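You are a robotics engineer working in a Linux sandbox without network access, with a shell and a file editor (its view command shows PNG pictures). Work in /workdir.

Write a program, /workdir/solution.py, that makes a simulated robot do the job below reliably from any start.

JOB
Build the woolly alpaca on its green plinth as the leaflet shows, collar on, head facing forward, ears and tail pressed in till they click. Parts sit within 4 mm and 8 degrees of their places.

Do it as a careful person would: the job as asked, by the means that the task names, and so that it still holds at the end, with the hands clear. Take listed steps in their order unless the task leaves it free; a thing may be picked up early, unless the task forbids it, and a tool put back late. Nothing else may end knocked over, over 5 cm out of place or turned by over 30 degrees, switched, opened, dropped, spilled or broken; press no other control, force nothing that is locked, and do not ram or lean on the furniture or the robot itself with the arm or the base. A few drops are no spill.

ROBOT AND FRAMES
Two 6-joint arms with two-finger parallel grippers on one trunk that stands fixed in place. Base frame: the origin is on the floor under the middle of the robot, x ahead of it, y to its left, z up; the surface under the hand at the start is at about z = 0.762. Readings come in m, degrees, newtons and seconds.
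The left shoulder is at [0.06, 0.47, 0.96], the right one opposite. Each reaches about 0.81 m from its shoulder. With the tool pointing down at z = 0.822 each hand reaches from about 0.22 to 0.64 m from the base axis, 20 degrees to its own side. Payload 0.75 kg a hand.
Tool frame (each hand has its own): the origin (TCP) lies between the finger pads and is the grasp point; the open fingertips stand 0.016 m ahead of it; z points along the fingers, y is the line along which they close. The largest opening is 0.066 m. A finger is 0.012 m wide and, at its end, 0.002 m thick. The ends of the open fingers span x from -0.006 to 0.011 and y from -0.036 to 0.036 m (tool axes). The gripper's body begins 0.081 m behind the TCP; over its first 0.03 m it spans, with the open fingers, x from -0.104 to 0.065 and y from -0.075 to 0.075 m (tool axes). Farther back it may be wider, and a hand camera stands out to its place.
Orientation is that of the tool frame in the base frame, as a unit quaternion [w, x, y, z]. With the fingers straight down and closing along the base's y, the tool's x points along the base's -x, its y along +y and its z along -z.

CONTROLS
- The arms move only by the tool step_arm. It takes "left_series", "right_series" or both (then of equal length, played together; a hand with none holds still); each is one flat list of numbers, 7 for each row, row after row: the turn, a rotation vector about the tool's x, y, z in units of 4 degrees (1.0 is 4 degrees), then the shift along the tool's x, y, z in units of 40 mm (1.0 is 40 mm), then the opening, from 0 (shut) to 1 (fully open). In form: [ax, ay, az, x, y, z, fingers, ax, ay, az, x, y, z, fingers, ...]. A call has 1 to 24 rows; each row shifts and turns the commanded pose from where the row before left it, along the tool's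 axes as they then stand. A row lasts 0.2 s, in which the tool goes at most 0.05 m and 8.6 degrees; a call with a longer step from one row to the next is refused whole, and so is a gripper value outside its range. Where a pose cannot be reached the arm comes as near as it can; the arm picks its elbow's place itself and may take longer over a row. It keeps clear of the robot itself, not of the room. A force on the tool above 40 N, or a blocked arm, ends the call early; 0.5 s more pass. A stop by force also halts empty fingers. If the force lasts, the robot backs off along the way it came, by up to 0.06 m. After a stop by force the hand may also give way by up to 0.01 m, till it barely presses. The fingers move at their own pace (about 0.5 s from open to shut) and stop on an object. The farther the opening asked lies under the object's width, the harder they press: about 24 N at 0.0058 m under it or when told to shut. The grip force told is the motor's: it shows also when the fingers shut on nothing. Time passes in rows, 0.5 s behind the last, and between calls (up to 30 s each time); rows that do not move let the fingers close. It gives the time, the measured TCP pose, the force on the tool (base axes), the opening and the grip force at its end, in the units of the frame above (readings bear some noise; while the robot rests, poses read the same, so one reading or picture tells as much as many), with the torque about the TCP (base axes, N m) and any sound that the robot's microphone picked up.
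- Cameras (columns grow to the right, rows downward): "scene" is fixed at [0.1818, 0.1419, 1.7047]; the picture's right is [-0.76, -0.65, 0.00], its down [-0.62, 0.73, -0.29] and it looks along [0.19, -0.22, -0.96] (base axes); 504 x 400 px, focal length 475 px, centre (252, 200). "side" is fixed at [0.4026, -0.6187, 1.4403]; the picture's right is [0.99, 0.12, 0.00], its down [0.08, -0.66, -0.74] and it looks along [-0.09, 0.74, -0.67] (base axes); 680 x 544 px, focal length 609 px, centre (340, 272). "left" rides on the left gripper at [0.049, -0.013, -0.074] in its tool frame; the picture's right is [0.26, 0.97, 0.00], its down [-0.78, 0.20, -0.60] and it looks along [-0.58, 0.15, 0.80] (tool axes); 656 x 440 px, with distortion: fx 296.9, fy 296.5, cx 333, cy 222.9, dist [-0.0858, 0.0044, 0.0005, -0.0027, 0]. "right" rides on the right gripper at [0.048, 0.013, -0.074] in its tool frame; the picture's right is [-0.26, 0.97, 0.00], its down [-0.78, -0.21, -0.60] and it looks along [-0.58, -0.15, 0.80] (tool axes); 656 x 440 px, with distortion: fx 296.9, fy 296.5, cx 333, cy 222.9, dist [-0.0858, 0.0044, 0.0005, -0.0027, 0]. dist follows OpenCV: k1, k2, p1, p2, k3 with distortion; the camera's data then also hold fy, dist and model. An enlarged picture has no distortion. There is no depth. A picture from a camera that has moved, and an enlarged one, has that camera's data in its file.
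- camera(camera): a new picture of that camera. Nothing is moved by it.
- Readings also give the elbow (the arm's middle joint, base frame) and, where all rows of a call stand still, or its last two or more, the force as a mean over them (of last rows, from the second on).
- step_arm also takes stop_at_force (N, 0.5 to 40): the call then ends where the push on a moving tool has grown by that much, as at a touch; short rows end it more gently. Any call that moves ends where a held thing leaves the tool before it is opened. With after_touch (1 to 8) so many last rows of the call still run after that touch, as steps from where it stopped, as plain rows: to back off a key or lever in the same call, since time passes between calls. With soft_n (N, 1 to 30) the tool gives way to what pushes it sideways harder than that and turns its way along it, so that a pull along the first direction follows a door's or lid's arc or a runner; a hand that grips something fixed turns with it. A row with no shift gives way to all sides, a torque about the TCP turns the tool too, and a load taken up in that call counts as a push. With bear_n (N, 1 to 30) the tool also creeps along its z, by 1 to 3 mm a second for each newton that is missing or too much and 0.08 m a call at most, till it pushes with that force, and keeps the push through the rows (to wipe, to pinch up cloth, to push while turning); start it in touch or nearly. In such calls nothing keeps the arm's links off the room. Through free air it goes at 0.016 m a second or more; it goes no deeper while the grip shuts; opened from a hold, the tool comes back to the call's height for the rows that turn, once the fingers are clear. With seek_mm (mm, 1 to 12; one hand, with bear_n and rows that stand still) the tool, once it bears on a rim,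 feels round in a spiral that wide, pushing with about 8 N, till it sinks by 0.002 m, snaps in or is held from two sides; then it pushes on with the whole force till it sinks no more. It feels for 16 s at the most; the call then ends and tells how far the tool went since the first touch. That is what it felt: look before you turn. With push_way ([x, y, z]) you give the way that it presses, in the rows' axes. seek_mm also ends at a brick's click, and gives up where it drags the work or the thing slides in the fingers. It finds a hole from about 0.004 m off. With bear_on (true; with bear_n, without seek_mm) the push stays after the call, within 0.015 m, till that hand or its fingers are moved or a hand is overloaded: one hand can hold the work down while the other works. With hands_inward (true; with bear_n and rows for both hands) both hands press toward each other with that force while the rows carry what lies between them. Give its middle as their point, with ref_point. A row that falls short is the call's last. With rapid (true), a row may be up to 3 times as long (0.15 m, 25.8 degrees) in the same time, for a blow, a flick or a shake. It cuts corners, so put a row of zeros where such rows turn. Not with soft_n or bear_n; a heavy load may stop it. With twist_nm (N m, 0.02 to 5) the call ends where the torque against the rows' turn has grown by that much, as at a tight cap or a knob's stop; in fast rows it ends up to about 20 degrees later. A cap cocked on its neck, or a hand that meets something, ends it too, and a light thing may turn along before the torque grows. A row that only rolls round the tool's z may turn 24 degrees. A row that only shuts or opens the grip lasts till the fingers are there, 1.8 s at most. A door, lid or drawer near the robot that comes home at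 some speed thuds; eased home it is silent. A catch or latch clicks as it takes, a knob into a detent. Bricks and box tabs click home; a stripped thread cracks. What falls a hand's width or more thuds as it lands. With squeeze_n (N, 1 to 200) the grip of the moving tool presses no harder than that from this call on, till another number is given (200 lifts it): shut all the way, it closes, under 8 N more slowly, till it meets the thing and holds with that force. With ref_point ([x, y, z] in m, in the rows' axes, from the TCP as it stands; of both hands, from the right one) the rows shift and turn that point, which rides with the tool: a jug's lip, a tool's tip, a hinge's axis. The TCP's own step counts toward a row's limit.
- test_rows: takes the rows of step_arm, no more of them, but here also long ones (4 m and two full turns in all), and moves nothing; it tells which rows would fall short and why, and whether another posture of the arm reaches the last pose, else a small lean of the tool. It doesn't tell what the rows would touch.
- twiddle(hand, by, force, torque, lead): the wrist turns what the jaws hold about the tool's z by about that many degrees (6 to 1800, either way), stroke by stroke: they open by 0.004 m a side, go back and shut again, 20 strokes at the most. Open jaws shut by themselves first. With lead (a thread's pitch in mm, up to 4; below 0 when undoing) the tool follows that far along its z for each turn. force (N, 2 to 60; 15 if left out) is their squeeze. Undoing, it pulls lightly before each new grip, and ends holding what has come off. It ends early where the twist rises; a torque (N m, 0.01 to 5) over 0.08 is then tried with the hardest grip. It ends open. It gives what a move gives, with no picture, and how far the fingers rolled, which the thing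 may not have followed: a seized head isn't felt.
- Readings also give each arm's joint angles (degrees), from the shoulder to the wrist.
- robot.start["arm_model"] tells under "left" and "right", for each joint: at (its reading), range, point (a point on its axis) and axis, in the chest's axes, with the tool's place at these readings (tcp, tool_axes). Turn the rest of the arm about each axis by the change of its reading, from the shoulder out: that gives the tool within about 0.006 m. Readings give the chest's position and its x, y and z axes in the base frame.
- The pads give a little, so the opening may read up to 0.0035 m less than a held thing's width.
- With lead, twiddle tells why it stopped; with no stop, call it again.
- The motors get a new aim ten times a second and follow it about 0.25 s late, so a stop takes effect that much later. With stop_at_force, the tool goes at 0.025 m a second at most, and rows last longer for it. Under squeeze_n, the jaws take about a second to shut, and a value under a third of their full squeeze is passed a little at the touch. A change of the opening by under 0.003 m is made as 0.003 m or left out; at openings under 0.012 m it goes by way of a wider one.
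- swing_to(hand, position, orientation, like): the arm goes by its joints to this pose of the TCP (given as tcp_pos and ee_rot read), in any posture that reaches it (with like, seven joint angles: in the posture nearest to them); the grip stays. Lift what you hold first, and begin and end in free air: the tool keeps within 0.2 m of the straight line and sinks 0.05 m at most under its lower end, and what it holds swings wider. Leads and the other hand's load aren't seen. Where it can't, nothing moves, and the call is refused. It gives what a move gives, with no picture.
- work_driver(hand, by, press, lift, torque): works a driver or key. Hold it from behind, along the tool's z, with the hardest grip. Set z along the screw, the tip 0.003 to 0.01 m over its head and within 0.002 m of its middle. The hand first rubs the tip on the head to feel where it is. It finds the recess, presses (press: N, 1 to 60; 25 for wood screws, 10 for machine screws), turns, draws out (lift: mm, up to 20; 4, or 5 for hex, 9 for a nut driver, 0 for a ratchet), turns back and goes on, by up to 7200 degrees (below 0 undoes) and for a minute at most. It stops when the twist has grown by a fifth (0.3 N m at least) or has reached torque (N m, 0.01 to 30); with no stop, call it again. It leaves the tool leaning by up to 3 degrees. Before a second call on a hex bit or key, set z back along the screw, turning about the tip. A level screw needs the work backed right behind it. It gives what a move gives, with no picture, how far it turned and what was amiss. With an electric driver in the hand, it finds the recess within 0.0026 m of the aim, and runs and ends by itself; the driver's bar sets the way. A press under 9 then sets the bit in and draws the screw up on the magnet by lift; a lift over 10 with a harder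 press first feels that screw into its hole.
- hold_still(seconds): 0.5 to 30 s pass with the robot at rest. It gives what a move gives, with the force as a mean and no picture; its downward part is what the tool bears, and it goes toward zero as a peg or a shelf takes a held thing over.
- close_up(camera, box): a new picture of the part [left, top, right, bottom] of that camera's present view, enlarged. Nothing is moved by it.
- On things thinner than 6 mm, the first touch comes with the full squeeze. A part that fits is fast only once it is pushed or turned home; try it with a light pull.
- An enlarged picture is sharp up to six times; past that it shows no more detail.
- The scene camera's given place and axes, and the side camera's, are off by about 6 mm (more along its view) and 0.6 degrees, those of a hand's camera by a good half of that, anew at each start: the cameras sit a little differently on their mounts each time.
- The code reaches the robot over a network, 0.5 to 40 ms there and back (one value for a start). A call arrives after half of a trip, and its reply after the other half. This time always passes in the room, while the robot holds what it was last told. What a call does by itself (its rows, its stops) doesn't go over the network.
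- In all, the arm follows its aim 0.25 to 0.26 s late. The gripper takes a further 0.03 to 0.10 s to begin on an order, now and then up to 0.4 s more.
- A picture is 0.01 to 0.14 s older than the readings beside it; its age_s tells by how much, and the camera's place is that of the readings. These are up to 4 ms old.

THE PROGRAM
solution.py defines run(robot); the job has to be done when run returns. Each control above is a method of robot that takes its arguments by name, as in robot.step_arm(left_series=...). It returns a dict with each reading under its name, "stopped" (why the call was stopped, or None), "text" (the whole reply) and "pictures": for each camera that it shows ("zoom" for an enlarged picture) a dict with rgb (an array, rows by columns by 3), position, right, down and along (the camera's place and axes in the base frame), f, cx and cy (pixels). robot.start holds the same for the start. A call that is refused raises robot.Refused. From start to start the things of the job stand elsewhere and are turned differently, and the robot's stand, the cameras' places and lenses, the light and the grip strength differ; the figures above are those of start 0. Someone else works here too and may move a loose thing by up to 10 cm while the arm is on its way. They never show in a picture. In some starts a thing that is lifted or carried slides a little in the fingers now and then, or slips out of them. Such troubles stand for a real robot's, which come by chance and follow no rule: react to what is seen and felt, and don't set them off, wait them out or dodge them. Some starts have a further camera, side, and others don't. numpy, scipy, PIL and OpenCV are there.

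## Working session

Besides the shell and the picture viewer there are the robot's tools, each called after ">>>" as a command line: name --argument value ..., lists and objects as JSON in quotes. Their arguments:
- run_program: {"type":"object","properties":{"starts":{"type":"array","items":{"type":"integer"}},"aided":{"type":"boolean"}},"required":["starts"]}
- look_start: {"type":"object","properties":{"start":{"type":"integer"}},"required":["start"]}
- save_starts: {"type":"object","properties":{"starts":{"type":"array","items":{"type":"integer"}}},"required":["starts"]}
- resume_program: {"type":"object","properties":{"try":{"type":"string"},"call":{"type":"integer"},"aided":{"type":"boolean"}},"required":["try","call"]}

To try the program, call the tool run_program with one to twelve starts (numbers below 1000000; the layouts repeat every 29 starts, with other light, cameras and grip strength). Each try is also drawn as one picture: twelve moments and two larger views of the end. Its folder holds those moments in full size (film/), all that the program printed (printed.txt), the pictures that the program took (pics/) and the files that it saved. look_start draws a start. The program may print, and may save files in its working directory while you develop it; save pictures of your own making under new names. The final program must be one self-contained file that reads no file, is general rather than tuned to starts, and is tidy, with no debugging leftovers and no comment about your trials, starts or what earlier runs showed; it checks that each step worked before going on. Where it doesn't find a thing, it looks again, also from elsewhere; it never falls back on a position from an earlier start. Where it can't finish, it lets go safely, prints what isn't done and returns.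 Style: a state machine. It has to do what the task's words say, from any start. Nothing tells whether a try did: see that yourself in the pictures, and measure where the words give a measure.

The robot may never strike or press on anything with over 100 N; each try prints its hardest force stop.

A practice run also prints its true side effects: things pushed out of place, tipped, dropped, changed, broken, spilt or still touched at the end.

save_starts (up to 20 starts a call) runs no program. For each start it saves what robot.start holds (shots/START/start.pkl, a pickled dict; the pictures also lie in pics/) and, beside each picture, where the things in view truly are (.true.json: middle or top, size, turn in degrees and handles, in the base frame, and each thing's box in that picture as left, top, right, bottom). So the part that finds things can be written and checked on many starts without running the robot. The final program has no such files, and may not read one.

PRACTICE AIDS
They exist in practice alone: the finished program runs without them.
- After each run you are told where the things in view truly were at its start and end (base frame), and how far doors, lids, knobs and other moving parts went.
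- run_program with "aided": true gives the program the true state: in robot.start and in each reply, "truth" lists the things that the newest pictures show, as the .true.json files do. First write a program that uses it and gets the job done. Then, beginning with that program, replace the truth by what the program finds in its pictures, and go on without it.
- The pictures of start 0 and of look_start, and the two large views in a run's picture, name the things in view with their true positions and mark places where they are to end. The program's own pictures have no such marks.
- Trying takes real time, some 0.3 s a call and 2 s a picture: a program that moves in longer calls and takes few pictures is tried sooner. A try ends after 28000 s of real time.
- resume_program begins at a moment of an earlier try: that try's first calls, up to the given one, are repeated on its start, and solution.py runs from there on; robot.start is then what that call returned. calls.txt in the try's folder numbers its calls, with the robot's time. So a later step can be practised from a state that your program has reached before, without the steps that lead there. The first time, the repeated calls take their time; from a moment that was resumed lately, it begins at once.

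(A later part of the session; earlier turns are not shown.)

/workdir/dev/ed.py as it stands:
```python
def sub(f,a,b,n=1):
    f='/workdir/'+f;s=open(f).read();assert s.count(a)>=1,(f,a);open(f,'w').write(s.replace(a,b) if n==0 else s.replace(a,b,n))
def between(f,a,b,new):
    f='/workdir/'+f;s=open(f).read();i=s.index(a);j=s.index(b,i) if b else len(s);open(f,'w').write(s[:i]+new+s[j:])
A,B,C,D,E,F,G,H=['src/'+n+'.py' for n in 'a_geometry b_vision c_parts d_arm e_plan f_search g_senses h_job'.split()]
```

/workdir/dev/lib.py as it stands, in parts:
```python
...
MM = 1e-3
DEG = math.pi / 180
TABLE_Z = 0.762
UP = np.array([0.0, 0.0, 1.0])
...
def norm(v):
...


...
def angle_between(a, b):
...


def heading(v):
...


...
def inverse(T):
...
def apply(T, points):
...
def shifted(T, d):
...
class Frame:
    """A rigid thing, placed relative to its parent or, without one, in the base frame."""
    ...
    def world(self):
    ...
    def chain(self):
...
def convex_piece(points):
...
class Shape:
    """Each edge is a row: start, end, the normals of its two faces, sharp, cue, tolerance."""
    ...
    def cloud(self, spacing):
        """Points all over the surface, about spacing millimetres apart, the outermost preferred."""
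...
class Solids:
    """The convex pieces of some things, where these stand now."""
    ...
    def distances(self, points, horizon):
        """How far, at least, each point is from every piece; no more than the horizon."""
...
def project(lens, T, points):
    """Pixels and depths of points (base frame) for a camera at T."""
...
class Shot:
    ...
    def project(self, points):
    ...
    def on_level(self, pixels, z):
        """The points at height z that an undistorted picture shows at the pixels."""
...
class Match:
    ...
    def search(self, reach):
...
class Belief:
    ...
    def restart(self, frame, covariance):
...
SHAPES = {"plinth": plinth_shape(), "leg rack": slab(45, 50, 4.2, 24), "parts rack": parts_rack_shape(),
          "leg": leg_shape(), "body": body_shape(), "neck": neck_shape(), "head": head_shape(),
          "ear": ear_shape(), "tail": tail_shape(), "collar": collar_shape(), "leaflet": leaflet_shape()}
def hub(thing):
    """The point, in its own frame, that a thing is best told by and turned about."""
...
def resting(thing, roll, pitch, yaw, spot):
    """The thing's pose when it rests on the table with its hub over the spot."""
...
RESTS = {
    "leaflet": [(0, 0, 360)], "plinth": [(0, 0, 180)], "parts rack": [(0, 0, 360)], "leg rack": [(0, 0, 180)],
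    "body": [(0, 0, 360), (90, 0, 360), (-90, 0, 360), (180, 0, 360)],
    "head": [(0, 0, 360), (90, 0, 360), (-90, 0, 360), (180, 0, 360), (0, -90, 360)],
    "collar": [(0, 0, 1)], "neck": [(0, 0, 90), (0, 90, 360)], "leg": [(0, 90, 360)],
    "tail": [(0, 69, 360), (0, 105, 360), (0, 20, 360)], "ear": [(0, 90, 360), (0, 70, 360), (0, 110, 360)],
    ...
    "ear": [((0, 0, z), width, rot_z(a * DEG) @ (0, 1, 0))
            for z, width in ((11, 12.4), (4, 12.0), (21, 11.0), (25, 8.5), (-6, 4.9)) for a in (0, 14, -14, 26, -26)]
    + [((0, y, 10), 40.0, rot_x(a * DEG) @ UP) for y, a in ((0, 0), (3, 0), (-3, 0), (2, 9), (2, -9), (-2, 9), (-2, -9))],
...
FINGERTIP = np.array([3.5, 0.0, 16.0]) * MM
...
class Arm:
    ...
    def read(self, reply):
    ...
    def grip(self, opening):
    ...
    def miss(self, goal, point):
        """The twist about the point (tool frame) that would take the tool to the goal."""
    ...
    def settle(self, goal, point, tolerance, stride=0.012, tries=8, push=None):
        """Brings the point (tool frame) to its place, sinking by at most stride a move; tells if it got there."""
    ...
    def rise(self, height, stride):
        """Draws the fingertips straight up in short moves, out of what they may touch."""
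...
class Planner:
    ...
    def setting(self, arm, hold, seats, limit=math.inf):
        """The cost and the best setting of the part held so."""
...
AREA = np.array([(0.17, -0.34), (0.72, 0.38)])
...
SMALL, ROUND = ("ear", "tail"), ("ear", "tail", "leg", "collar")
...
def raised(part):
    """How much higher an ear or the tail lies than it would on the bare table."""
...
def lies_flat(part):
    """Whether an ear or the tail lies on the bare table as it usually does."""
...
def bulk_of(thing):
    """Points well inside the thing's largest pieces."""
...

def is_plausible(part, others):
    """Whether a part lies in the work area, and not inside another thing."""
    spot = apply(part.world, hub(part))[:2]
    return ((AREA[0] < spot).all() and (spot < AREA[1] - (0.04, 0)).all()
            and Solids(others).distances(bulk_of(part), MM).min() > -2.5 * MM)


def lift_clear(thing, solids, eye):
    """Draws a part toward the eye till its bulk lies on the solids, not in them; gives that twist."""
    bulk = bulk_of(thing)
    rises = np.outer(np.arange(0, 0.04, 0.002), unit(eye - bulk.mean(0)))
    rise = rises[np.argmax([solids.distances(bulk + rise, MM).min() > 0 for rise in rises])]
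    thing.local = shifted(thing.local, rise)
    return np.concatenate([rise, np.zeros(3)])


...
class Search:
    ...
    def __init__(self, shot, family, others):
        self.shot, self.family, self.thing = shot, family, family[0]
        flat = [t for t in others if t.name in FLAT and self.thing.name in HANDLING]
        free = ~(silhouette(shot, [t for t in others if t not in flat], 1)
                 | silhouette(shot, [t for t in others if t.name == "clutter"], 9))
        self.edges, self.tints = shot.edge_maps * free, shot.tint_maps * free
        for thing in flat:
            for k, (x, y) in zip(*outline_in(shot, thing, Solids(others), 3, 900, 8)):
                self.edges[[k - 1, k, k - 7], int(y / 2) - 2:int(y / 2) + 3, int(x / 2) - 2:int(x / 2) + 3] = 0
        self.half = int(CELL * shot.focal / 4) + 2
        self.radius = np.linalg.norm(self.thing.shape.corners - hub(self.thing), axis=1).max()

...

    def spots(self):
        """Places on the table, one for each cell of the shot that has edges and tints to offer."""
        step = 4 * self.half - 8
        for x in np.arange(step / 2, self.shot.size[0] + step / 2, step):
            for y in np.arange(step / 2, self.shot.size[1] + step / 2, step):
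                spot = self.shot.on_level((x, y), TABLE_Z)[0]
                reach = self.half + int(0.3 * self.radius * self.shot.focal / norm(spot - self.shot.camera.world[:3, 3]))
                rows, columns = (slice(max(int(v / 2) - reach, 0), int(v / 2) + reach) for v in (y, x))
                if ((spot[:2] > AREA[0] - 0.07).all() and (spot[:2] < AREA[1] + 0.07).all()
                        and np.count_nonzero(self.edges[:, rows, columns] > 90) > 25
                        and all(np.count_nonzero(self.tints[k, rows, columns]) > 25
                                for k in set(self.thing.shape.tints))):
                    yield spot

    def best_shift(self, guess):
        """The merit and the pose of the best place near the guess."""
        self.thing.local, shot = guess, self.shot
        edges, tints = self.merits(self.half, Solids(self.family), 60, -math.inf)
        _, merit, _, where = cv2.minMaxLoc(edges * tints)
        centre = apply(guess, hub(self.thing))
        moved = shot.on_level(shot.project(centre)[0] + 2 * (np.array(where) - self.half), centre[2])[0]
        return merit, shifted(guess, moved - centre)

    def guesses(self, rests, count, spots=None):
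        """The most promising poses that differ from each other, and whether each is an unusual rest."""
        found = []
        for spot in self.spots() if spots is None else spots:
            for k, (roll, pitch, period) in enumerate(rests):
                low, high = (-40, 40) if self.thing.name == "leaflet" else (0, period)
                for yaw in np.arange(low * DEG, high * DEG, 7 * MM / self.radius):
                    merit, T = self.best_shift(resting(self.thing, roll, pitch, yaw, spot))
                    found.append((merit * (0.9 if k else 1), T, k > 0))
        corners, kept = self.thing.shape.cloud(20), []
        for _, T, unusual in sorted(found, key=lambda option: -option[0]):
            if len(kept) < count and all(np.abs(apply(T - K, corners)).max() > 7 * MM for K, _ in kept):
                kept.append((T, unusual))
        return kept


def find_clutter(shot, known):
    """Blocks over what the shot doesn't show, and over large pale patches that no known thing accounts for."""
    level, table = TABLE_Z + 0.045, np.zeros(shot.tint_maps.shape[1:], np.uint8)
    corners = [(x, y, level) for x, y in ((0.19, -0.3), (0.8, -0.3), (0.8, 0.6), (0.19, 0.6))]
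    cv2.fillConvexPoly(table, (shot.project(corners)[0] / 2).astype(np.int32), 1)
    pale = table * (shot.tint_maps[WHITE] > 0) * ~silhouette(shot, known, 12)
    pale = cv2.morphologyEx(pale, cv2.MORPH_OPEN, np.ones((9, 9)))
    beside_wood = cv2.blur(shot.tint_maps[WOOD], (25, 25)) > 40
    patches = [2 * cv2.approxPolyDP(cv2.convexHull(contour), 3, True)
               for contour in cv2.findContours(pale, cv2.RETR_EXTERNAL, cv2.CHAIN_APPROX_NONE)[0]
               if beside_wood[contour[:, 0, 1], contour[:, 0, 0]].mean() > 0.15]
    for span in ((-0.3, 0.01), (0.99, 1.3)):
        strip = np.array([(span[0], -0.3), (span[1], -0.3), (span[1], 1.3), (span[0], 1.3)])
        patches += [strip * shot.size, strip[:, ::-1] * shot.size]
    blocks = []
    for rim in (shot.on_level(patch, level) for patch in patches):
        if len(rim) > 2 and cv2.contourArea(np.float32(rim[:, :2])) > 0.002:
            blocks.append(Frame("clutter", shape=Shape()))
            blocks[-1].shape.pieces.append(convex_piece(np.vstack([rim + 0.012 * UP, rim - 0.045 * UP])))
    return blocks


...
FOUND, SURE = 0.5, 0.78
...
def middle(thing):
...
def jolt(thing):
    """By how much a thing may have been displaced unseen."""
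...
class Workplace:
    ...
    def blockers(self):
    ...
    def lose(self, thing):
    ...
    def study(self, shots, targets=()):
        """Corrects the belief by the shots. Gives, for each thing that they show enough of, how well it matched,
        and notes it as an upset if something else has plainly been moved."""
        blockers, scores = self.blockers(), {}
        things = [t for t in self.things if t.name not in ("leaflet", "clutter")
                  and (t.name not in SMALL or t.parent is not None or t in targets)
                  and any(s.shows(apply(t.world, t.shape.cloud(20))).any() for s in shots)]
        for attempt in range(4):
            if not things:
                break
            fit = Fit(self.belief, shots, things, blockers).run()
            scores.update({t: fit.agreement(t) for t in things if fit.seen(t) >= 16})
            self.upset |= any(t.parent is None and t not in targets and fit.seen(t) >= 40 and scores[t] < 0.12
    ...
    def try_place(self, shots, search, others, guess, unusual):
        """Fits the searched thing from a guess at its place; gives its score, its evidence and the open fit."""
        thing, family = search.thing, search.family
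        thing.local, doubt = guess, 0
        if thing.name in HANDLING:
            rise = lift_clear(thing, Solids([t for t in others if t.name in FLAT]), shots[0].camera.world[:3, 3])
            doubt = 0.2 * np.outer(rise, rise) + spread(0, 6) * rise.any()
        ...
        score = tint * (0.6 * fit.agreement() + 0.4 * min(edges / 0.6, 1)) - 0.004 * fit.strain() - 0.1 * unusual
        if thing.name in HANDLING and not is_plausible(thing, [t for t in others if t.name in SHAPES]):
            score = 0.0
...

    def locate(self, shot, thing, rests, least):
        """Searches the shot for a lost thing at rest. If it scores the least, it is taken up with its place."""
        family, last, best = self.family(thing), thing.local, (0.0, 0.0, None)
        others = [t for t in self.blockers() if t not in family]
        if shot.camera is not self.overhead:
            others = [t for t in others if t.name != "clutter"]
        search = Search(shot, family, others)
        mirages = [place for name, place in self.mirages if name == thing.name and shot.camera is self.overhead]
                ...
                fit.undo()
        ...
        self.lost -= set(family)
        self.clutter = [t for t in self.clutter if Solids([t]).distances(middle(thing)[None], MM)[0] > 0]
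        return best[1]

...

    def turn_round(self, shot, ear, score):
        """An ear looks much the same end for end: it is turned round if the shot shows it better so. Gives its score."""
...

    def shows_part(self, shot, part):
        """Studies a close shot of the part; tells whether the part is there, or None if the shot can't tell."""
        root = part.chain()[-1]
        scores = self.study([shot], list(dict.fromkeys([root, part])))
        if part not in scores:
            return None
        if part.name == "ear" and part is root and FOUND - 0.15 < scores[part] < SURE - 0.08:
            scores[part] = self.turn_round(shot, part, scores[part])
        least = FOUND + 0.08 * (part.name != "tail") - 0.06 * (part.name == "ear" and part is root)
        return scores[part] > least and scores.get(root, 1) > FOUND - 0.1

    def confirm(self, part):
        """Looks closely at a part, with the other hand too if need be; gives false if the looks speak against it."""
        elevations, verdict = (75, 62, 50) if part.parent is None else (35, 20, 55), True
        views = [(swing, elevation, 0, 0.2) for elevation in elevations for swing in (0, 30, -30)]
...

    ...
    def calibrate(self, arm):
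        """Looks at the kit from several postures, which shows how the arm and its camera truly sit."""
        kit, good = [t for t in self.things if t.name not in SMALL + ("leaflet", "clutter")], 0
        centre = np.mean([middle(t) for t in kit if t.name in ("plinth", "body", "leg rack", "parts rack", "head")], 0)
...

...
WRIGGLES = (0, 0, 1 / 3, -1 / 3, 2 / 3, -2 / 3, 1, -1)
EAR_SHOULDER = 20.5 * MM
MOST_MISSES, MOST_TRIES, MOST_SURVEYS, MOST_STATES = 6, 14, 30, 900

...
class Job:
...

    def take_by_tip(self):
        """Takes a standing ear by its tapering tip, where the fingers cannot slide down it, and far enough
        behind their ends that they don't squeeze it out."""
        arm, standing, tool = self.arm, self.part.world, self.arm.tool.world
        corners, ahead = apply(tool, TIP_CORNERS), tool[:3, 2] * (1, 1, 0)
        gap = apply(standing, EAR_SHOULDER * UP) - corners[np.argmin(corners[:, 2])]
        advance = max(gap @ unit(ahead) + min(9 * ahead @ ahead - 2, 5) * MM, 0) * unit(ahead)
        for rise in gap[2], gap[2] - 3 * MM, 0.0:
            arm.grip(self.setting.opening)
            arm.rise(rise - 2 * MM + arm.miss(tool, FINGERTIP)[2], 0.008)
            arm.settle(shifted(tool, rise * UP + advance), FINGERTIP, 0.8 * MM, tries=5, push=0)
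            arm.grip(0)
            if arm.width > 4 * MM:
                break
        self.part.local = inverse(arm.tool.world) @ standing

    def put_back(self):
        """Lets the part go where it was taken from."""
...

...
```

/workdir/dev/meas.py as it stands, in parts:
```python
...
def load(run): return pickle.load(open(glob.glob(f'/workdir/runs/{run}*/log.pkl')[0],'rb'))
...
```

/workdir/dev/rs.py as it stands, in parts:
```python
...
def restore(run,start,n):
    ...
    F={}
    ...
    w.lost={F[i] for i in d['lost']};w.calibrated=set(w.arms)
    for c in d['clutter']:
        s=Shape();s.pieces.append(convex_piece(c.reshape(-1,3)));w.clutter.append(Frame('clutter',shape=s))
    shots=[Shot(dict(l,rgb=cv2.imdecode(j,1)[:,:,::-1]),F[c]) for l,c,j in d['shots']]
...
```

```bash
cd /workdir && awk -F'[][]' '$2>=494 && $2<=530' runs/020_start35/trace.txt | cut -c1-150; echo; awk -F'[][]' '$2>=554 && $2<=582' runs/020_start43/trace.txt | cut -c1-150| grep -v "n None"; grep -E "locate ear" runs/020_start43/trace.txt | head -5;  awk -F'[][]' '$2>=218 && $2<=290' runs/020_start25/trace.txt | cut -c1-150| grep -v "  n "
```

```text
[494] study [493, 494] *ear=0.97 [-0.5  0.5  0.  -0.   0.  -0.2] [-0.5  0.6  0.4  0.   0.8 -0.2] 0.0s
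[494] RESULT ear True [ 0.1 -0.   0.4] 0.57 click True misses 0
[494] == CHOOSE
[494] PLAN ear right to table [464.  19. 768.] tilt 108 open 14 w 8 12.1s
[494] == REACH
[495] travel right [ 47.  28. 103. -32.  48.  55.] err [ 0.3  0.1 -0.   0.  -0.  -0. ] 0.2s
[496] study [496] *ear=0.81 [ 0.2 -1.3  0.   0.  -0.   0.1] 0.0s
[497]   n None [  2.4  -3.  -12. ] -> [ 0.9 -0.1 -1.1  0.1 -0.1 -0.3] F [1. 1. 1.]
[498]   n None [ 0.9 -0.1 -9. ] -> [ 0.7  1.2  0.8  0.2 -0.1  0.3] F [-0. -0.  1.]
[498] settle True 2 [  2.4  -3.  -19.9] -> [ 0.7  1.2  0.8  0.2 -0.1  0.3]
[499] study [499] *ear=0.84 [-0.  -0.1  0.   0.   0.   0.1] 0.0s
[500]   n None [ 0.8  0.9 -4.9] -> [ 0.4  0.8  0.6  0.2 -0.1  0.3] F [-0. -1.  1.]
[500] settle True 1 [ 0.8  0.9 -4.9] -> [ 0.4  0.8  0.6  0.2 -0.1  0.3]
[501]   n 0 [ 0.4  0.8 -4. ] -> [ 0.2 -0.8  1.3 -0.3  0.  -0.2] F [0. 0. 1.]
[501] settle True 1 [ 0.4  0.8 -5.4] -> [ 0.2 -0.8 -0.  -0.3  0.  -0.2]
[501] == TAKE
[502] grip 0.00 0.00
[503] grip 13.50 14.00
[503] == RECOVER
[504]   n 0 [0. 0. 6.] -> [-0.7 -0.2 -0.1  0.1  0.1 -0.2] F [ 0.  0. -2.]
[505]   n 0 [-0.7 -0.2  5.9] -> [-1.2 -1.1 -1.3 -0.3  0.3 -0.2] F [ 2.  2. -3.]
[506] == SURVEY
[523] study [523] *plinth=0.95 *leg rack=0.87 *parts rack=0.80 *ear=0.24 [-0.2 -0.1 -0.  -0.   0.   0. ] [ 0.1 -0.2  0.  -0.  -0.  -0.1] 0.6s
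[523] socket ear False
[523] locate ear 3 0.74 True [ 384. -183.  768.] tilt 90
[523] == CHOOSE
[523] PLAN ear right to ear [ -5. -10.  32.] tilt 82 open 21 w 12 0.5s
[523] == REACH
[524] travel right [38. 27. 92.  6. 68. 55.] err [ 0.2  0.3 -0.2 -0.1 -0.  -0. ] 0.0s
[525] study [525] plinth=0.52 *ear=0.87 [ 0.9 -0.4 -0.  -0.1  0.  -1.1] 0.0s
[526]   n None [  1.2  -1.4 -12. ] -> [-0.3  1.   0.3  0.1 -0.   0.5] F [1. 1. 1.]
[527]   n None [ -0.3   1.  -12. ] -> [-0.2  0.   0.1 -0.1 -0.1  0.1] F [ 1. -0.  2.]
[528]   n None [ -0.2   0.  -12. ] -> [-0.1  0.5 -1.1 -0.2 -0.   0.1] F [-0.  1.  2.]
[529]   n None [ -0.1   0.5 -12. ] -> [ 0.2  0.9  0.4 -0.1 -0.1  0.2] F [2. 1. 1.]
[530]   n None [  0.2   0.9 -12. ] -> [ 1.7  0.5  0.1 -0.1 -0.6  0.1] F [-0.  0.  2.]

[554] study [553, 554] *ear=0.97 [-0.3  0.8  0.   0.  -0.   0.4] [-0.5  0.9  0.6  0.4  0.2  0.3] 0.0s
[554] RESULT ear True [ 0.1 -0.   0.5] 0.34 click True misses 0
[554] == CHOOSE
[554] PLAN ear left to table [403.  38. 768.] tilt 78 open 30 w 8 6.6s
[554] == REACH
[556] travel left [  62.   54.   50.   -8.   73. -120.] err [ 0.1 -0.1  0.3 -0.   0.1  0.3] 0.3s
[557] study [557] *ear=0.54 [12.1 -6.4  0.  -0.   0.  -8.6] 0.2s
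[558] == CHOOSE
[558] PLAN ear left to table [403.  38. 768.] tilt -83 open 45 w 40 9.4s
[558] == REACH
[560] travel left [ 45.  40.  79.  62.  45. -89.] err [ 0.1  0.2 -0.1  0.2 -0.1 -0.3] 0.0s
[561] study [561] *ear=0.42 [-5.3  0.9  0.   0.   0.  -4. ] 0.2s
[561] == SURVEY
[574] study [574] *plinth=0.90 *leg rack=0.91 *parts rack=0.82 [ 0.1 -0.   0.   0.  -0.   0. ] [-0. -0. -0.  0.  0.  0.] 0.0s
[574] socket ear False
[574] locate ear 3 0.39 False [377. -49. 768.] tilt 90
[575] travel left [54. 27. 82. 10. 54. -7.] err [-0.   0.1  0.2 -0.2 -0.4  0.2] 0.0s
[576] study [576]  0.0s
[576] socket ear False
[576] locate ear 3 0.86 True [379. -50. 768.] tilt 91
[576] == CHOOSE
[576] PLAN ear left to table [399.  47. 768.] tilt -103 open 19 w 5 9.2s
[576] == REACH
[577] travel left [  59.   46.   68.    0.   50. -121.] err [-0.1 -0.  -0.3 -0.1 -0.   0.1] 0.0s
[578] study [578] *ear=0.67 [ 0.1  0.4 -0.   0.  -0.6 -0.9] 0.2s
[580] settle True 2 [ -3.3   1.4 -22.7] -> [ 0.6 -0.2  0.6 -0.2  0.1 -0.1]
[581] study [581] *ear=0.61 [-0.1 -0.3  0.  -0.  -0.   0.7] 0.2s
[582] settle True 1 [-1.1 -0.6 -5.2] -> [ 0.2  0.   0.1 -0.1  0.   0.4]
[14] locate ear 3 0.72 True [287. -78. 768.] tilt 90
[14] locate ear 3 0.57 False [ 0.  0. 13.] tilt 0
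[14] locate ear 3 0.58 False [ 0.  0. 13.] tilt 0
[42] locate ear 3 0.00 False [ 0.  0. 13.] tilt 0
[45] locate ear 3 0.66 True [370. -46. 768.] tilt 90
[218] study [218] *body=0.87 [ 0.2 -0.3  0.4  0.1  0.1  0. ] 0.1s
[218] == CARRY
[219] travel right [ 69.  11. 130.  63. -30. -39.] err [-0.1  0.  -0.4  0.3  0.4 -0.6] 0.0s
[220] REPLY None stopped in row 5 (left hand): the held thing left the tool; the commanded pose is now the measured one
[220] HALTED stopped in row 5 (left hand): the held thing left the tool; the commanded pose is now the measured one
[220] == RECOVER
[221] grip 0.00 0.00
[225] == SURVEY
[227] HALTED out of reach
[227] == RECOVER
[227] == SURVEY
[239] study [239] *plinth=0.92 *leg rack=0.96 *parts rack=0.82 *head=0.93 *collar=0.83 *neck=0.81 *tail=0.71 *ear=0.80 *ear=0.55 [ 0.1 -0.   0.  -0.  
[239] socket body False
[239] locate body 1 0.59 False [329.  74. 895.] tilt 2
[239] locate body 4 0.79 True [227.  59. 787.] tilt 90
[239] == CHOOSE
[239] PLAN body left to edge [285.  88. 777.] tilt -90 open 62 w 48 24.0s
[239] == REACH
[240] travel left [ 61.  20. 110.  19.  39. 124.] err [-0.  -0.3  0.5  0.1 -0.2 -0.4] 0.1s
[241] study [241] *body=0.77 [ 0.4 -0.7  0.  -0.  -0.1 -0.2] 0.1s
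[243] settle True 2 [  1.2  -3.2 -21.3] -> [-0.1  0.9  0.1  0.2 -0.3  0. ]
[244] study [244] *body=0.68 [-0.   0.1 -0.1 -0.1  0.  -0. ] 0.3s
[245] settle True 1 [ 0.1  0.5 -5.8] -> [-0.6  0.5  0.9 -0.2 -0.1  0.1]
[246] settle True 1 [-0.6  0.5 -5.1] -> [ 0.3 -0.7  0.4 -0.3 -0.2  0. ]
[246] == TAKE
[247] grip 0.00 48.50
[251] study [251] *body=0.81 [ 0.3 -0.3  1.3  0.4 -0.5  0.1] 0.1s
[251] == CARRY
[252] travel left [ 36.  34. 108.  68.  67. 116.] err [ 0.1  0.1 -0.1 -0.3 -0.3 -0.2] 0.1s
[252] == ALIGN
[253] study [253] *body=0.77 [ 0.  -0.2 -0.1 -0.1  0.1 -0.4] 0.3s
[255] settle True 2 [  0.7  -0.7 -22.3] -> [-0.1 -0.2 -1.  -0.5  0.1 -0.2]
[255] == INSERT
[258] == RELEASE
[259] grip 58.50 58.60
[261] == SURVEY
[273] study [273] *plinth=0.92 *body=0.89 *leg rack=0.97 *parts rack=0.83 *head=0.94 *collar=0.79 *neck=0.82 *tail=0.72 *ear=0.83 *ear=0.55 [ 0.3 -0.5
[273] == CHOOSE
[273] PLAN body left to body [ 0.  0. 77.] tilt 15 open 66 w 50 20.0s
[273] == REACH
[274] travel left [ 59.  19. 110.  -1.  37.  -0.] err [-0.1  0.2 -0.3 -0.2  0.1  0.3] 0.1s
[275] study [275] *body=0.28 [ 2.   7.7 -0.   0.   0.   1.4] 0.4s
[275] == SURVEY
[287] study [287] *plinth=0.91 *leg rack=0.96 *parts rack=0.83 *head=0.94 *collar=0.78 *neck=0.83 *tail=0.71 *ear=0.83 *ear=0.53 [ 0.1  0.   0.   0.  
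[287] socket body False
[287] locate body 1 0.94 True [268.  40. 795.] tilt 0
[287] == CHOOSE
[287] PLAN body left to body [ 0.  0. 77.] tilt 15 open 66 w 50 19.0s
[287] == REACH
[288] travel left [ 65.  24. 100.  -3.  41.   6.] err [ 0.   0.1  0.1 -0.3 -0.3  0.3] 0.0s
[289] study [289] *body=0.90 [ 0.1  0.2  0.   0.  -0.  -0. ] 0.0s
```

```bash
cd /workdir && python3 - <<'E'
exec(open('/workdir/dev/rs.py').read())
for run,a,b,hand in (('020_start41',498,511,'left'),('020_start24',557,569,'left')):
  L=load(run)
  for i in range(a,b):
    n,k,r=L[i]
    print(i+1,np.array(r[hand+'_tcp_pos'])*1000,r[hand+'_gripper_width'],r[hand+'_ft_force'],[(t['name'][-4:],t['centre'],t.get('tilt')) for t in r.get('truth',[]) or [] if t['name'] in('alpaca ear','alpaca head') and t['centre'][2]>.9])
E
grep PLAN runs/020_start41/trace.txt | tail -4; grep PLAN runs/020_start24/trace.txt | tail -3; python3 dev/sh.py 20_41:486,487 20_24:548,549
```

```text
499 [ 430.6 -157.7  995.3] 0.0108 [2.0, -2.4, 6.4] [('head', [0.43, -0.174, 0.954], 0), (' ear', [0.439, -0.159, 0.981], 1)]
500 [ 430.9 -157.7  995.2] 0.0108 [2.1, -3.2, 7.2] [('head', [0.431, -0.174, 0.954], 1), (' ear', [0.439, -0.159, 0.981], 0)]
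501 [ 430.4 -156.9  989.4] 0.0219 [-0.4, 0.2, 0.2] [('head', [0.43, -0.174, 0.954], 0), (' ear', [0.439, -0.159, 0.981], 0)]
502 [ 430.3 -156.1  997.7] 0.0219 [1.4, -3.8, -1.0] [('head', [0.43, -0.174, 0.954], 0), (' ear', [0.439, -0.159, 0.981], 0)]
503 [ 430.5 -156.  1005.5] 0.0219 [-5.1, 7.5, -1.0] [('head', [0.43, -0.174, 0.954], 0), (' ear', [0.439, -0.159, 0.981], 0)]
504 [ 432.9 -159.6 1007.8] 0.0219 [-3.6, 7.3, -1.0] [('head', [0.43, -0.174, 0.954], 0), (' ear', [0.439, -0.159, 0.981], 0)]
505 [ 433.7 -161.6 1014.1] 0.0 [-2.4, 3.1, 2.1] [('head', [0.43, -0.173, 0.954], 1), (' ear', [0.439, -0.157, 0.981], 1)]
506 [ 433.2 -161.1 1013.3] 0.0221 [-3.5, 5.5, 0.6] [('head', [0.435, -0.17, 0.956], 7), (' ear', [0.446, -0.152, 0.981], 9)]
507 [ 434.5 -161.  1012.7] 0.0221 [0.5, -0.5, 7.5] [('head', [0.435, -0.17, 0.956], 8), (' ear', [0.447, -0.152, 0.98], 10)]
508 [ 436.4 -160.3 1013.4] 0.0 [2.5, -4.3, 8.1] [('head', [0.431, -0.173, 0.955], 3), (' ear', [0.441, -0.156, 0.981], 4)]
509 [ 435.2 -160.5 1019.2] 0.034 [-0.1, -0.7, -1.9] [('head', [0.43, -0.175, 0.954], 0), (' ear', [0.439, -0.159, 0.981], 0)]
510 [ 436.6 -160.2 1025.6] 0.034 [-4.2, 7.6, -1.3] [('head', [0.43, -0.175, 0.954], 0), (' ear', [0.439, -0.159, 0.981], 0)]
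511 [ 437.2 -160.2 1065.1] 0.034 [-5.3, 7.1, -2.0] [('head', [0.43, -0.175, 0.954], 0), (' ear', [0.439, -0.159, 0.981], 0)]
558 [517.9 -11.3 989.7] 0.0105 [3.3, -5.0, 1.2] [('head', [0.513, -0.036, 0.954], 1), (' ear', [0.505, -0.02, 0.98], 1), (' ear', [0.524, -0.021, 0.981], 0)]
559 [517.1 -11.  987.5] 0.0226 [4.4, -6.1, 0.1] [('head', [0.513, -0.035, 0.954], 0), (' ear', [0.504, -0.02, 0.98], 0), (' ear', [0.523, -0.021, 0.981], 0)]
560 [517.  -11.2 995.4] 0.0226 [1.0, -1.2, -2.3] [('head', [0.513, -0.035, 0.954], 0), (' ear', [0.504, -0.02, 0.98], 0), (' ear', [0.523, -0.021, 0.981], 0)]
561 [ 517.3  -10.4 1001.6] 0.0226 [0.9, -0.8, -2.5] [('head', [0.513, -0.035, 0.954], 0), (' ear', [0.504, -0.02, 0.98], 0), (' ear', [0.523, -0.021, 0.981], 0)]
562 [ 523.2  -11.4 1003.4] 0.0226 [-4.7, 6.5, -0.4] [('head', [0.513, -0.035, 0.954], 0), (' ear', [0.504, -0.02, 0.98], 0), (' ear', [0.523, -0.021, 0.981], 0)]
563 [ 525.   -12.2 1003. ] 0.0226 [-3.4, 5.5, -1.0] [('head', [0.513, -0.035, 0.954], 0), (' ear', [0.504, -0.02, 0.98], 0), (' ear', [0.523, -0.021, 0.981], 0)]
564 [ 526.7  -13.  1010. ] 0.0 [-1.6, 3.9, 3.3] [('head', [0.512, -0.035, 0.954], 0), (' ear', [0.504, -0.02, 0.98], 0), (' ear', [0.522, -0.021, 0.981], 1)]
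565 [ 526.3  -13.4 1010.1] 0.0219 [-3.1, 5.3, 2.3] [('head', [0.512, -0.029, 0.956], 5), (' ear', [0.504, -0.012, 0.98], 5), (' ear', [0.522, -0.012, 0.981], 8)]
566 [ 524.7  -11.5 1010.4] 0.0219 [4.8, -7.5, 2.6] [('head', [0.511, -0.029, 0.956], 6), (' ear', [0.502, -0.011, 0.98], 6), (' ear', [0.521, -0.011, 0.982], 9)]
567 [ 524.6  -11.3 1010.9] 0.0 [2.3, -3.7, 1.3] [('head', [0.511, -0.035, 0.954], 1), (' ear', [0.502, -0.019, 0.98], 1), (' ear', [0.521, -0.02, 0.981], 2)]
568 [ 524.6  -11.1 1015.5] 0.034 [0.7, -1.2, -2.1] [('head', [0.512, -0.035, 0.954], 0), (' ear', [0.504, -0.019, 0.98], 0), (' ear', [0.523, -0.021, 0.981], 0)]
569 [ 524.7  -11.  1021.9] 0.034 [0.6, -1.2, -1.8] [('head', [0.512, -0.035, 0.954], 0), (' ear', [0.504, -0.019, 0.98], 0), (' ear', [0.523, -0.021, 0.981], 0)]
[460] PLAN ear right to ear [-5. 10. 32.] tilt 75 open 34 w 12 2.2s
[464] PLAN ear left to ear [-5. 10. 32.] tilt 60 open 34 w 12 2.3s
[528] PLAN ear right to ear [-5. 10. 32.] tilt 75 open 34 w 12 0.1s
[555] PLAN ear right to ear [ -5. -10.  32.] tilt 82 open 34 w 12 0.1s
[472] PLAN ear left to ear [ -5. -10.  32.] tilt 82 open 34 w 12 1.5s
[523] PLAN ear left to ear [-5. 10. 32.] tilt 60 open 34 w 12 0.0s
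[584] PLAN ear left to ear [-5. 10. 32.] tilt 60 open 34 w 12 0.9s
```

```bash
cd /workdir && python3 dev/sh.py 20_43:45,557,561,576,578,581
```

```text
(no output)
```

View /workdir/m.png

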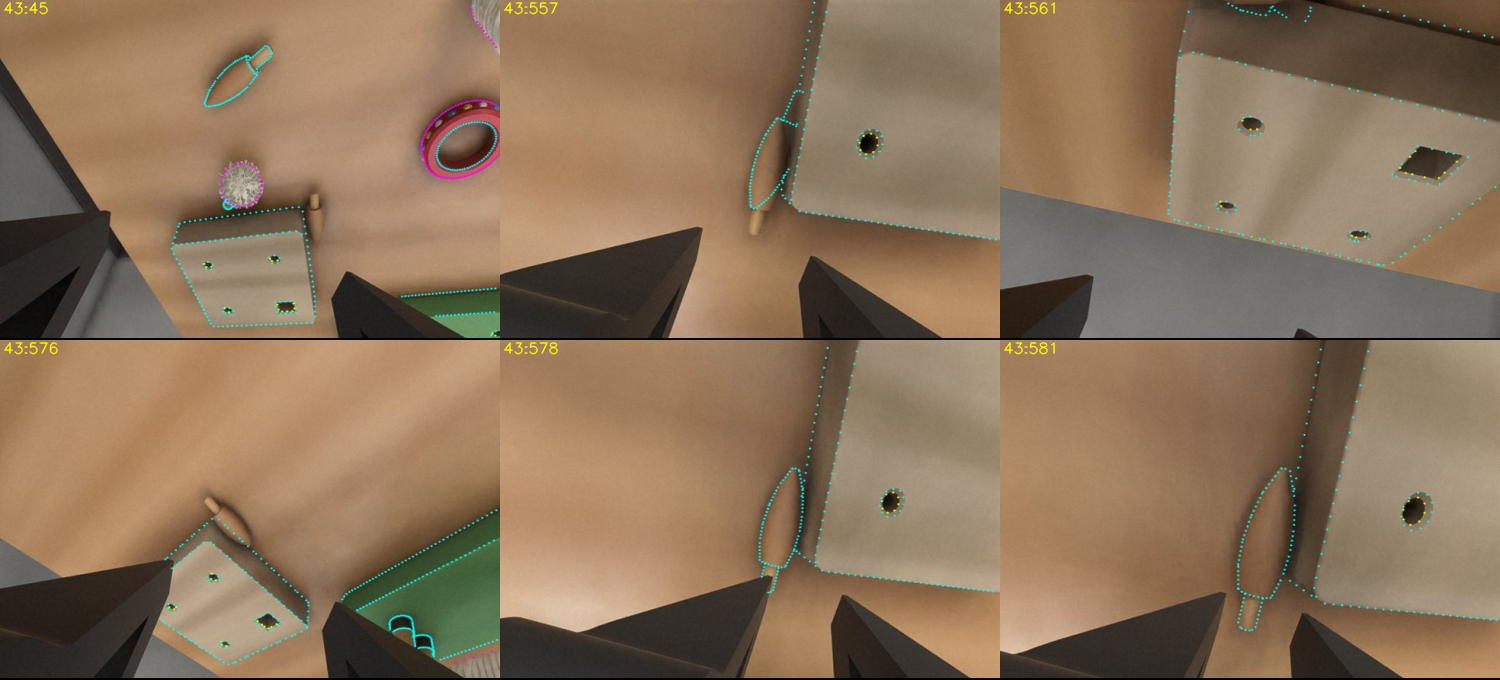

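```bash
cd /workdir && python3 - <<'E'
exec(open('dev/ed.py').read())
between(G,"    def turn_round(self","    def confirm(",'''    def shows_part(self, shot, part):
        """Studies a close shot of the part; tells whether the part is there, or None if the shot can't tell.
        An ear looks much the same end for end, so one that matches poorly on the table is searched for afresh."""
        root = part.chain()[-1]
        scores = self.study([shot], list(dict.fromkeys([root, part])))
        if part not in scores:
            return None
        if part.name == "ear" and part is root and raised(part) < 6 * MM and scores[part] < SURE - 0.12:
            self.lose(part)
            self.locate(shot, part, RESTS["ear"], FOUND + 0.05)
            return part not in self.lost
        return scores[part] > FOUND + 0.08 * (part.name != "tail") and scores.get(root, 1) > FOUND - 0.1

''')
# clutter
sub(G,'''things = [t for t in self.things if t.name not in ("leaflet", "clutter")''','''things = [t for t in self.things if t.name in SHAPES and t.name != "leaflet"''')
sub(G,'''kit, good = [t for t in self.things if t.name not in SMALL + ("leaflet", "clutter")], 0''','''kit, good = [t for t in self.things if t.name in SHAPES and t.name not in SMALL + ("leaflet",)], 0''')
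sub(G,'''        others = [t for t in self.blockers() if t not in family]
        if shot.camera is not self.overhead:
            others = [t for t in others if t.name != "clutter"]
''','''        others = [t for t in self.blockers() if t not in family and (t.name != "unseen" or shot.camera is self.overhead)]
''')
sub(G,'''self.clutter = [t for t in self.clutter if Solids([t]).distances(middle(thing)[None], MM)[0] > 0]''','''self.clutter = [t for t in self.clutter
                        if t.name != "unseen" or Solids([t]).distances(middle(thing)[None], MM)[0] > 0]''')
sub(G,'''is_plausible(thing, [t for t in others if t.name in SHAPES])''','''is_plausible(thing, Solids([t for t in others if t in self.things]))''')
between(F,"def is_plausible(","def lift_clear(",'''def is_plausible(part, solids):
    """Whether a part lies in the work area and not inside the solids; an ear lies flat unless they prop it up."""
    spot = apply(part.world, hub(part))[:2]
    propped = solids.distances(apply(part.world, part.shape.cloud(4)), 5 * MM).min() < 4 * MM
    return ((AREA[0] < spot).all() and (spot < AREA[1] - (0.04, 0)).all()
            and solids.distances(bulk_of(part), MM).min() > -2.5 * MM
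            and (part.name != "ear" or propped or lies_flat(part)))


''')
sub(F,'''[t for t in others if t.name == "clutter"], 9)''','''[t for t in others if t.name not in SHAPES and t.parent is None], 9)''')
between(F,"    patches = [2 * cv2.approx","    return blocks",'''    patches = [("clutter", 2 * cv2.approxPolyDP(cv2.convexHull(contour), 3, True))
               for contour in cv2.findContours(pale, cv2.RETR_EXTERNAL, cv2.CHAIN_APPROX_NONE)[0]
               if beside_wood[contour[:, 0, 1], contour[:, 0, 0]].mean() > 0.15]
    for span in ((-0.3, 0.01), (0.99, 1.3)):
        strip = np.array([(span[0], -0.3), (span[1], -0.3), (span[1], 1.3), (span[0], 1.3)])
        patches += [("unseen", strip * shot.size), ("unseen", strip[:, ::-1] * shot.size)]
    blocks = []
    for name, patch in patches:
        rim = shot.on_level(patch, level)
        if len(rim) > 2 and cv2.contourArea(np.float32(rim[:, :2])) > 0.002:
            blocks.append(Frame(name, shape=Shape()))
            blocks[-1].shape.pieces.append(convex_piece(np.vstack([rim + 0.012 * UP, rim - 0.045 * UP])))
''')
between(F,"    def spots(self):","    def best_shift(",'''    def spots(self):
        """Places on the table, one for each cell of the shot that has edges and tints to offer. A hand's camera
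        is trusted only with what is near it."""
        step, camera = 4 * self.half - 8, self.shot.camera
        for x in np.arange(step / 2, self.shot.size[0] + step / 2, step):
            for y in np.arange(step / 2, self.shot.size[1] + step / 2, step):
                spot = self.shot.on_level((x, y), TABLE_Z)[0]
                distance = norm(spot - camera.world[:3, 3])
                reach = self.half + int(0.3 * self.radius * self.shot.focal / distance)
                rows, columns = (slice(max(int(v / 2) - reach, 0), int(v / 2) + reach) for v in (y, x))
                if ((spot[:2] > AREA[0] - 0.07).all() and (spot[:2] < AREA[1] + 0.07).all()
                        and (camera.parent is None or distance < 0.36)
                        and np.count_nonzero(self.edges[:, rows, columns] > 90) > 25
                        and all(np.count_nonzero(self.tints[k, rows, columns]) > 25
                                for k in set(self.thing.shape.tints))):
                    yield spot

''')
sub(F,"def guesses(self, rests, count, spots=None):","def guesses(self, rests, count):")
sub(F,"for spot in self.spots() if spots is None else spots:","for spot in self.spots():")
sub(C,"(21, 11.0), (25, 8.5), (-6, 4.9))","(21, 11.0), (-6, 4.9))")
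# tip regrip
between(H,"    def take_by_tip(self):","    def put_back(",'''    def take_by_tip(self):
        """Takes a standing ear by its tapering tip, where the fingers cannot slide down it."""
        arm, standing, tool = self.arm, self.part.world, self.arm.tool.world
        shift = apply(standing, EAR_SHOULDER) - min(apply(tool, FINGER_EDGES), key=lambda point: point[2])
        for drop in 0.0, 3 * MM, shift[2]:
            arm.grip(self.setting.opening)
            goal = shifted(tool, shift - drop * UP)
            arm.rise(arm.miss(goal, FINGERTIP)[2] - 2 * MM, 0.008)
            arm.settle(goal, FINGERTIP, 0.8 * MM, tries=5, push=0)
            arm.grip(0)
            if arm.width > 4 * MM:
                break
            arm.rise(0.006, 0.006)
        self.part.local = inverse(arm.tool.world) @ standing

''')
sub(H,"EAR_SHOULDER = 20.5 * MM\n","EAR_SHOULDER = 19.8 * MM * UP\nFINGER_EDGES = np.array([(-3.5, 0, 11.5), (9.5, 0, 11.5)]) * MM\n")
sub('dev/rs.py',"""    for c in d['clutter']:
        s=Shape();s.pieces.append(convex_piece(c.reshape(-1,3)));w.clutter.append(Frame('clutter',shape=s))""","""    for k,c in enumerate(d['clutter']):
        s=Shape();s.pieces.append(convex_piece(c.reshape(-1,3)));w.clutter.append(Frame('clutter' if k<len(d['clutter'])-4 else 'unseen',shape=s))""")
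E
cat > dev/flip.py <<'E'
exec(open('/workdir/dev/rs.py').read())
import re,subprocess
L=subprocess.run(r'grep -E "study \[[0-9]+\] .*\*ear=0\.[0-6]" runs/0{17,18,19,20}_start*/trace.txt | grep -v plinth',shell=True,capture_output=True,text=True,cwd='/workdir',executable='bash').stdout.splitlines()
for l in L:
    m=re.match(r'runs/(\d+)_start(\d+)/trace.txt:\[(\d+)\]',l);run,st,n=map(int,m.groups())
    try: job,w,shots,tg=restore(run,st,n)
    except Exception as e: print('skip',run,st,n);continue
    part=tg[-1]
    if part.parent is not None: continue
    loc=[];g=w.locate;w.locate=lambda *a:loc.append(g(*a))
    t=time.process_time();T0=part.world
    ok=w.shows_part(shots[0],part)
    if not loc: continue
    def rep(T): 
        mid=apply(T,(0,0,.010));tr=[x for x in job.truth if x['name']=='alpaca ear'];tr=min(tr,key=lambda x:norm(np.array(x['centre'])-mid)) if tr else None
        if tr is None: return ''
        return 'd%5.1f y%4.0f t%3.0f'%(norm(mid-tr['centre'])/MM,(heading(T[:3,2])/DEG-tr['yaw']+180)%360-180,angle_between(T[:3,2],UP)/DEG)
    print(run,st,n,re.search(r'\*ear=(\S+)',l)[1],rep(T0),'|',ok,'%.2f'%loc[0],rep(part.world),'%.1fs'%(time.process_time()-t))
E
python3 dev/flip.py
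```

```text
17 2 45 0.00 d101.3 y  90 t 90 | False 0.37 d101.3 y  90 t 90 2.5s
17 20 42 0.67 d  2.0 y  -1 t 90 | True 0.68 d  2.7 y   3 t 90 2.1s
17 20 45 0.33 d 31.3 y  87 t 90 | False 0.49 d 30.0 y  88 t 90 3.8s
17 21 581 0.16 d196.9 y 111 t 90 | False 0.00 d196.9 y 111 t 90 1.4s
18 12 698 0.59 d  3.9 y -88 t119 | False 0.54 d  3.8 y -91 t108 2.0s
18 12 714 0.69 d 11.5 y-103 t 90 | True 0.56 d  3.2 y  90 t 89 2.4s
18 13 442 0.11 d 52.8 y -92 t 90 | True 0.87 d  9.2 y -90 t 90 2.2s
18 20 492 0.15 d 72.8 y -77 t 90 | True 0.85 d  6.3 y -87 t 90 1.2s
18 21 474 0.64 d  1.8 y  90 t 90 | True 0.69 d  1.1 y  89 t 90 1.7s
19 13 46 0.58 d  4.8 y   0 t 90 | True 0.58 d  4.8 y   2 t 89 2.6s
19 13 472 0.61 d  3.6 y -90 t 90 | True 0.66 d  4.6 y -88 t 90 0.9s
19 15 467 0.52 d  2.0 y-174 t 90 | True 0.59 d  1.9 y   8 t 90 2.3s
19 15 486 0.17 d325.0 y  89 t 90 | False 0.34 d330.8 y  83 t 90 3.0s
19 18 511 0.50 d  4.5 y  -6 t128 | False 0.51 d  3.4 y  -3 t118 2.0s
19 18 530 0.59 d  4.8 y   7 t 80 | True 0.62 d  2.1 y  -8 t 90 2.4s
19 20 42 0.68 d  2.0 y  -1 t 90 | True 0.63 d  2.8 y   5 t 90 2.2s
19 23 492 0.56 d  4.6 y -90 t 90 | True 0.65 d  4.5 y -90 t 90 1.5s
19 23 512 0.62 d  3.7 y -92 t 90 | True 0.68 d  4.7 y -90 t 90 1.4s
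19 23 569 0.59 d  5.3 y  -3 t 90 | True 0.63 d  5.0 y  -5 t 90 2.7s
20 27 480 0.59 d  4.1 y  12 t 46 | True 0.91 d  2.5 y   0 t 89 2.8s
20 27 484 0.44 d  1.6 y  -2 t 29 | True 0.76 d  4.1 y 180 t 91 2.5s
20 27 505 0.28 d  5.7 y-165 t139 | False 0.48 d  3.2 y 173 t135 3.7s
20 27 524 0.15 d370.5 y  76 t 90 | False 0.00 d370.5 y  76 t 90 1.9s
20 27 629 0.62 d381.2 y  45 t 90 | False 0.00 d386.3 y  48 t 90 1.8s
20 27 633 0.21 d392.8 y-153 t 90 | False 0.51 d399.0 y-148 t 90 2.1s
20 28 497 0.62 d  6.3 y   0 t 90 | True 0.55 d  7.9 y   7 t 90 2.4s
20 36 456 0.58 d  5.1 y  -1 t 90 | True 0.56 d  6.0 y  -6 t 90 3.4s
20 36 509 0.62 d  5.5 y  -3 t110 | True 0.61 d  4.9 y   3 t 90 2.8s
20 43 500 0.64 d  4.3 y  -1 t 90 | True 0.72 d  3.5 y  -1 t 90 2.4s
20 43 557 0.54 d  1.4 y  95 t 90 | True 0.64 d  4.5 y -82 t 90 2.0s
20 43 581 0.61 d  4.7 y -84 t 90 | True 0.62 d  4.4 y -80 t 90 2.6s
20 43 604 0.65 d  6.3 y  89 t 90 | True 0.72 d  6.4 y  89 t 90 2.5s
```

```bash
cd /workdir && python3 - <<'E'
exec(open('dev/ed.py').read())
between(G,"    def shows_part(self","    def confirm(",'''    def lay_anew(self, shot, ear, score):
        """An ear looks much the same end for end, and tilted or flat. Lays it flat, either way round, if the shot
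        shows it better so; gives its score."""
        best = score + (0.04 if lies_flat(ear) else -0.04), score, ear.local
        spot = shot.on_level(shot.project(apply(ear.world, hub(ear)))[0], TABLE_Z + 6 * MM)[0]
        for yaw in heading(ear.world[:3, 2]) + np.array([0, math.pi]):
            ear.local = resting(ear, *RESTS["ear"][0][:2], yaw, spot)
            self.belief.restart(ear, jolt(ear))
            score = self.study([shot], [ear]).get(ear, 0)
            if score > best[0] and norm(apply(ear.world, hub(ear)) - spot) < 0.012:
                best = score + 0.04, score, ear.local
        ear.local = best[2]
        self.belief.restart(ear, 0.1 * jolt(ear))
        return best[1]

    def shows_part(self, shot, part):
        """Studies a close shot of the part; tells whether the part is there, or None if the shot can't tell."""
        root = part.chain()[-1]
        scores = self.study([shot], list(dict.fromkeys([root, part])))
        if part not in scores:
            return None
        if part.name == "ear" and part is root and raised(part) < 6 * MM and scores[part] < SURE - 0.08:
            return self.lay_anew(shot, part, scores[part]) > FOUND + 0.03
        return scores[part] > FOUND + 0.08 * (part.name != "tail") and scores.get(root, 1) > FOUND - 0.1

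''')
sub('dev/flip.py',"loc=[];g=w.locate;w.locate=lambda *a:loc.append(g(*a))","loc=[];g=w.lay_anew;w.lay_anew=lambda *a:(loc.append(g(*a)),loc[0])[1]")
E
python3 dev/flip.py
```

```text
17 2 45 0.00 d101.3 y  90 t 90 | False 0.00 d101.3 y  90 t 90 0.7s
17 2 504 0.69 d  2.0 y  90 t 90 | True 0.68 d  1.7 y  91 t 90 0.7s
17 2 510 0.66 d  1.7 y  91 t 90 | True 0.70 d  2.2 y  90 t 90 0.7s
17 20 42 0.67 d  2.0 y  -1 t 90 | True 0.66 d  2.3 y  -1 t 90 0.7s
17 20 45 0.33 d 31.3 y  87 t 90 | False 0.26 d 30.0 y  88 t 90 0.9s
17 21 581 0.16 d196.9 y 111 t 90 | False 0.16 d196.9 y 111 t 90 0.6s
17 26 468 0.68 d  4.1 y  -2 t 90 | True 0.68 d  3.3 y   0 t 90 0.5s
17 6 505 0.68 d  6.8 y  91 t 90 | True 0.70 d  6.4 y  90 t 90 0.5s
18 12 471 0.69 d  2.3 y  -1 t 90 | True 0.69 d  2.2 y  -1 t 90 0.5s
18 12 698 0.59 d  3.9 y -88 t119 | True 0.63 d  3.3 y -91 t 90 0.5s
18 12 714 0.69 d 11.5 y-103 t 90 | True 0.70 d  3.6 y -90 t 90 0.5s
18 13 442 0.11 d 52.8 y -92 t 90 | False 0.06 d 43.3 y 104 t 90 0.4s
18 13 460 0.69 d  7.2 y -92 t 90 | True 0.69 d  6.7 y -89 t 90 0.5s
18 14 540 0.69 d  4.0 y -85 t 97 | True 0.69 d  4.2 y -82 t 90 0.5s
18 20 42 0.66 d  1.8 y  -2 t 90 | True 0.66 d  2.3 y   0 t 90 0.6s
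18 20 492 0.15 d 72.8 y -77 t 90 | False 0.15 d 83.3 y -66 t 90 0.5s
18 20 511 0.68 d  1.9 y -90 t 90 | True 0.67 d  0.9 y -91 t 90 0.5s
18 21 474 0.64 d  1.8 y  90 t 90 | True 0.61 d  1.1 y  91 t 90 0.5s
18 26 525 0.67 d  7.0 y  87 t 90 | True 0.68 d  5.8 y  87 t 90 0.5s
18 26 553 0.69 d  5.0 y  90 t 90 | True 0.68 d  5.4 y  90 t 90 0.8s
19 13 46 0.58 d  4.8 y   0 t 90 | True 0.60 d  5.7 y  -1 t 90 0.6s
19 13 472 0.61 d  3.6 y -90 t 90 | True 0.62 d  4.5 y -90 t 90 0.4s
19 15 467 0.52 d  2.0 y-174 t 90 | True 0.65 d  1.8 y   1 t 90 0.4s
19 15 486 0.17 d325.0 y  89 t 90 | False 0.36 d337.6 y -84 t 90 0.4s
19 18 511 0.50 d  4.5 y  -6 t128 | True 0.58 d  3.1 y  -1 t 90 0.4s
19 18 530 0.59 d  4.8 y   7 t 80 | True 0.57 d  2.6 y   0 t 90 0.4s
19 20 42 0.68 d  2.0 y  -1 t 90 | True 0.66 d  2.8 y   0 t 90 0.6s
19 23 492 0.56 d  4.6 y -90 t 90 | True 0.55 d  4.5 y -90 t 90 0.4s
19 23 512 0.62 d  3.7 y -92 t 90 | True 0.57 d  4.3 y -91 t 90 0.4s
19 23 569 0.59 d  5.3 y  -3 t 90 | True 0.58 d  7.9 y   1 t 90 0.6s
20 27 480 0.59 d  4.1 y  12 t 46 | True 0.89 d  2.3 y  -0 t 90 0.6s
20 27 484 0.44 d  1.6 y  -2 t 29 | True 0.94 d  1.8 y   0 t 90 0.6s
20 27 505 0.28 d  5.7 y-165 t139 | True 0.80 d  2.0 y  -0 t 90 1.1s
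20 27 524 0.15 d370.5 y  76 t 90 | False 0.15 d370.5 y  76 t 90 0.7s
20 27 629 0.62 d381.2 y  45 t 90 | False 0.17 d386.3 y  48 t 90 0.5s
20 27 633 0.21 d392.8 y-153 t 90 | False 0.27 d396.3 y-126 t 90 0.4s
20 28 497 0.62 d  6.3 y   0 t 90 | True 0.64 d  6.3 y   1 t 90 0.4s
20 36 456 0.58 d  5.1 y  -1 t 90 | True 0.56 d  5.9 y   1 t 90 0.4s
20 36 509 0.62 d  5.5 y  -3 t110 | True 0.65 d  5.8 y  -0 t 90 0.5s
20 43 500 0.64 d  4.3 y  -1 t 90 | True 0.64 d  3.7 y  -1 t 90 0.4s
20 43 557 0.54 d  1.4 y  95 t 90 | True 0.58 d  4.7 y -84 t 90 0.5s
20 43 561 0.42 d 13.9 y  86 t 90 | True 0.67 d 15.1 y 100 t 90 0.3s
20 43 581 0.61 d  4.7 y -84 t 90 | True 0.62 d  4.8 y -83 t 90 0.5s
20 43 604 0.65 d  6.3 y  89 t 90 | True 0.63 d  6.4 y  89 t 90 0.4s
```

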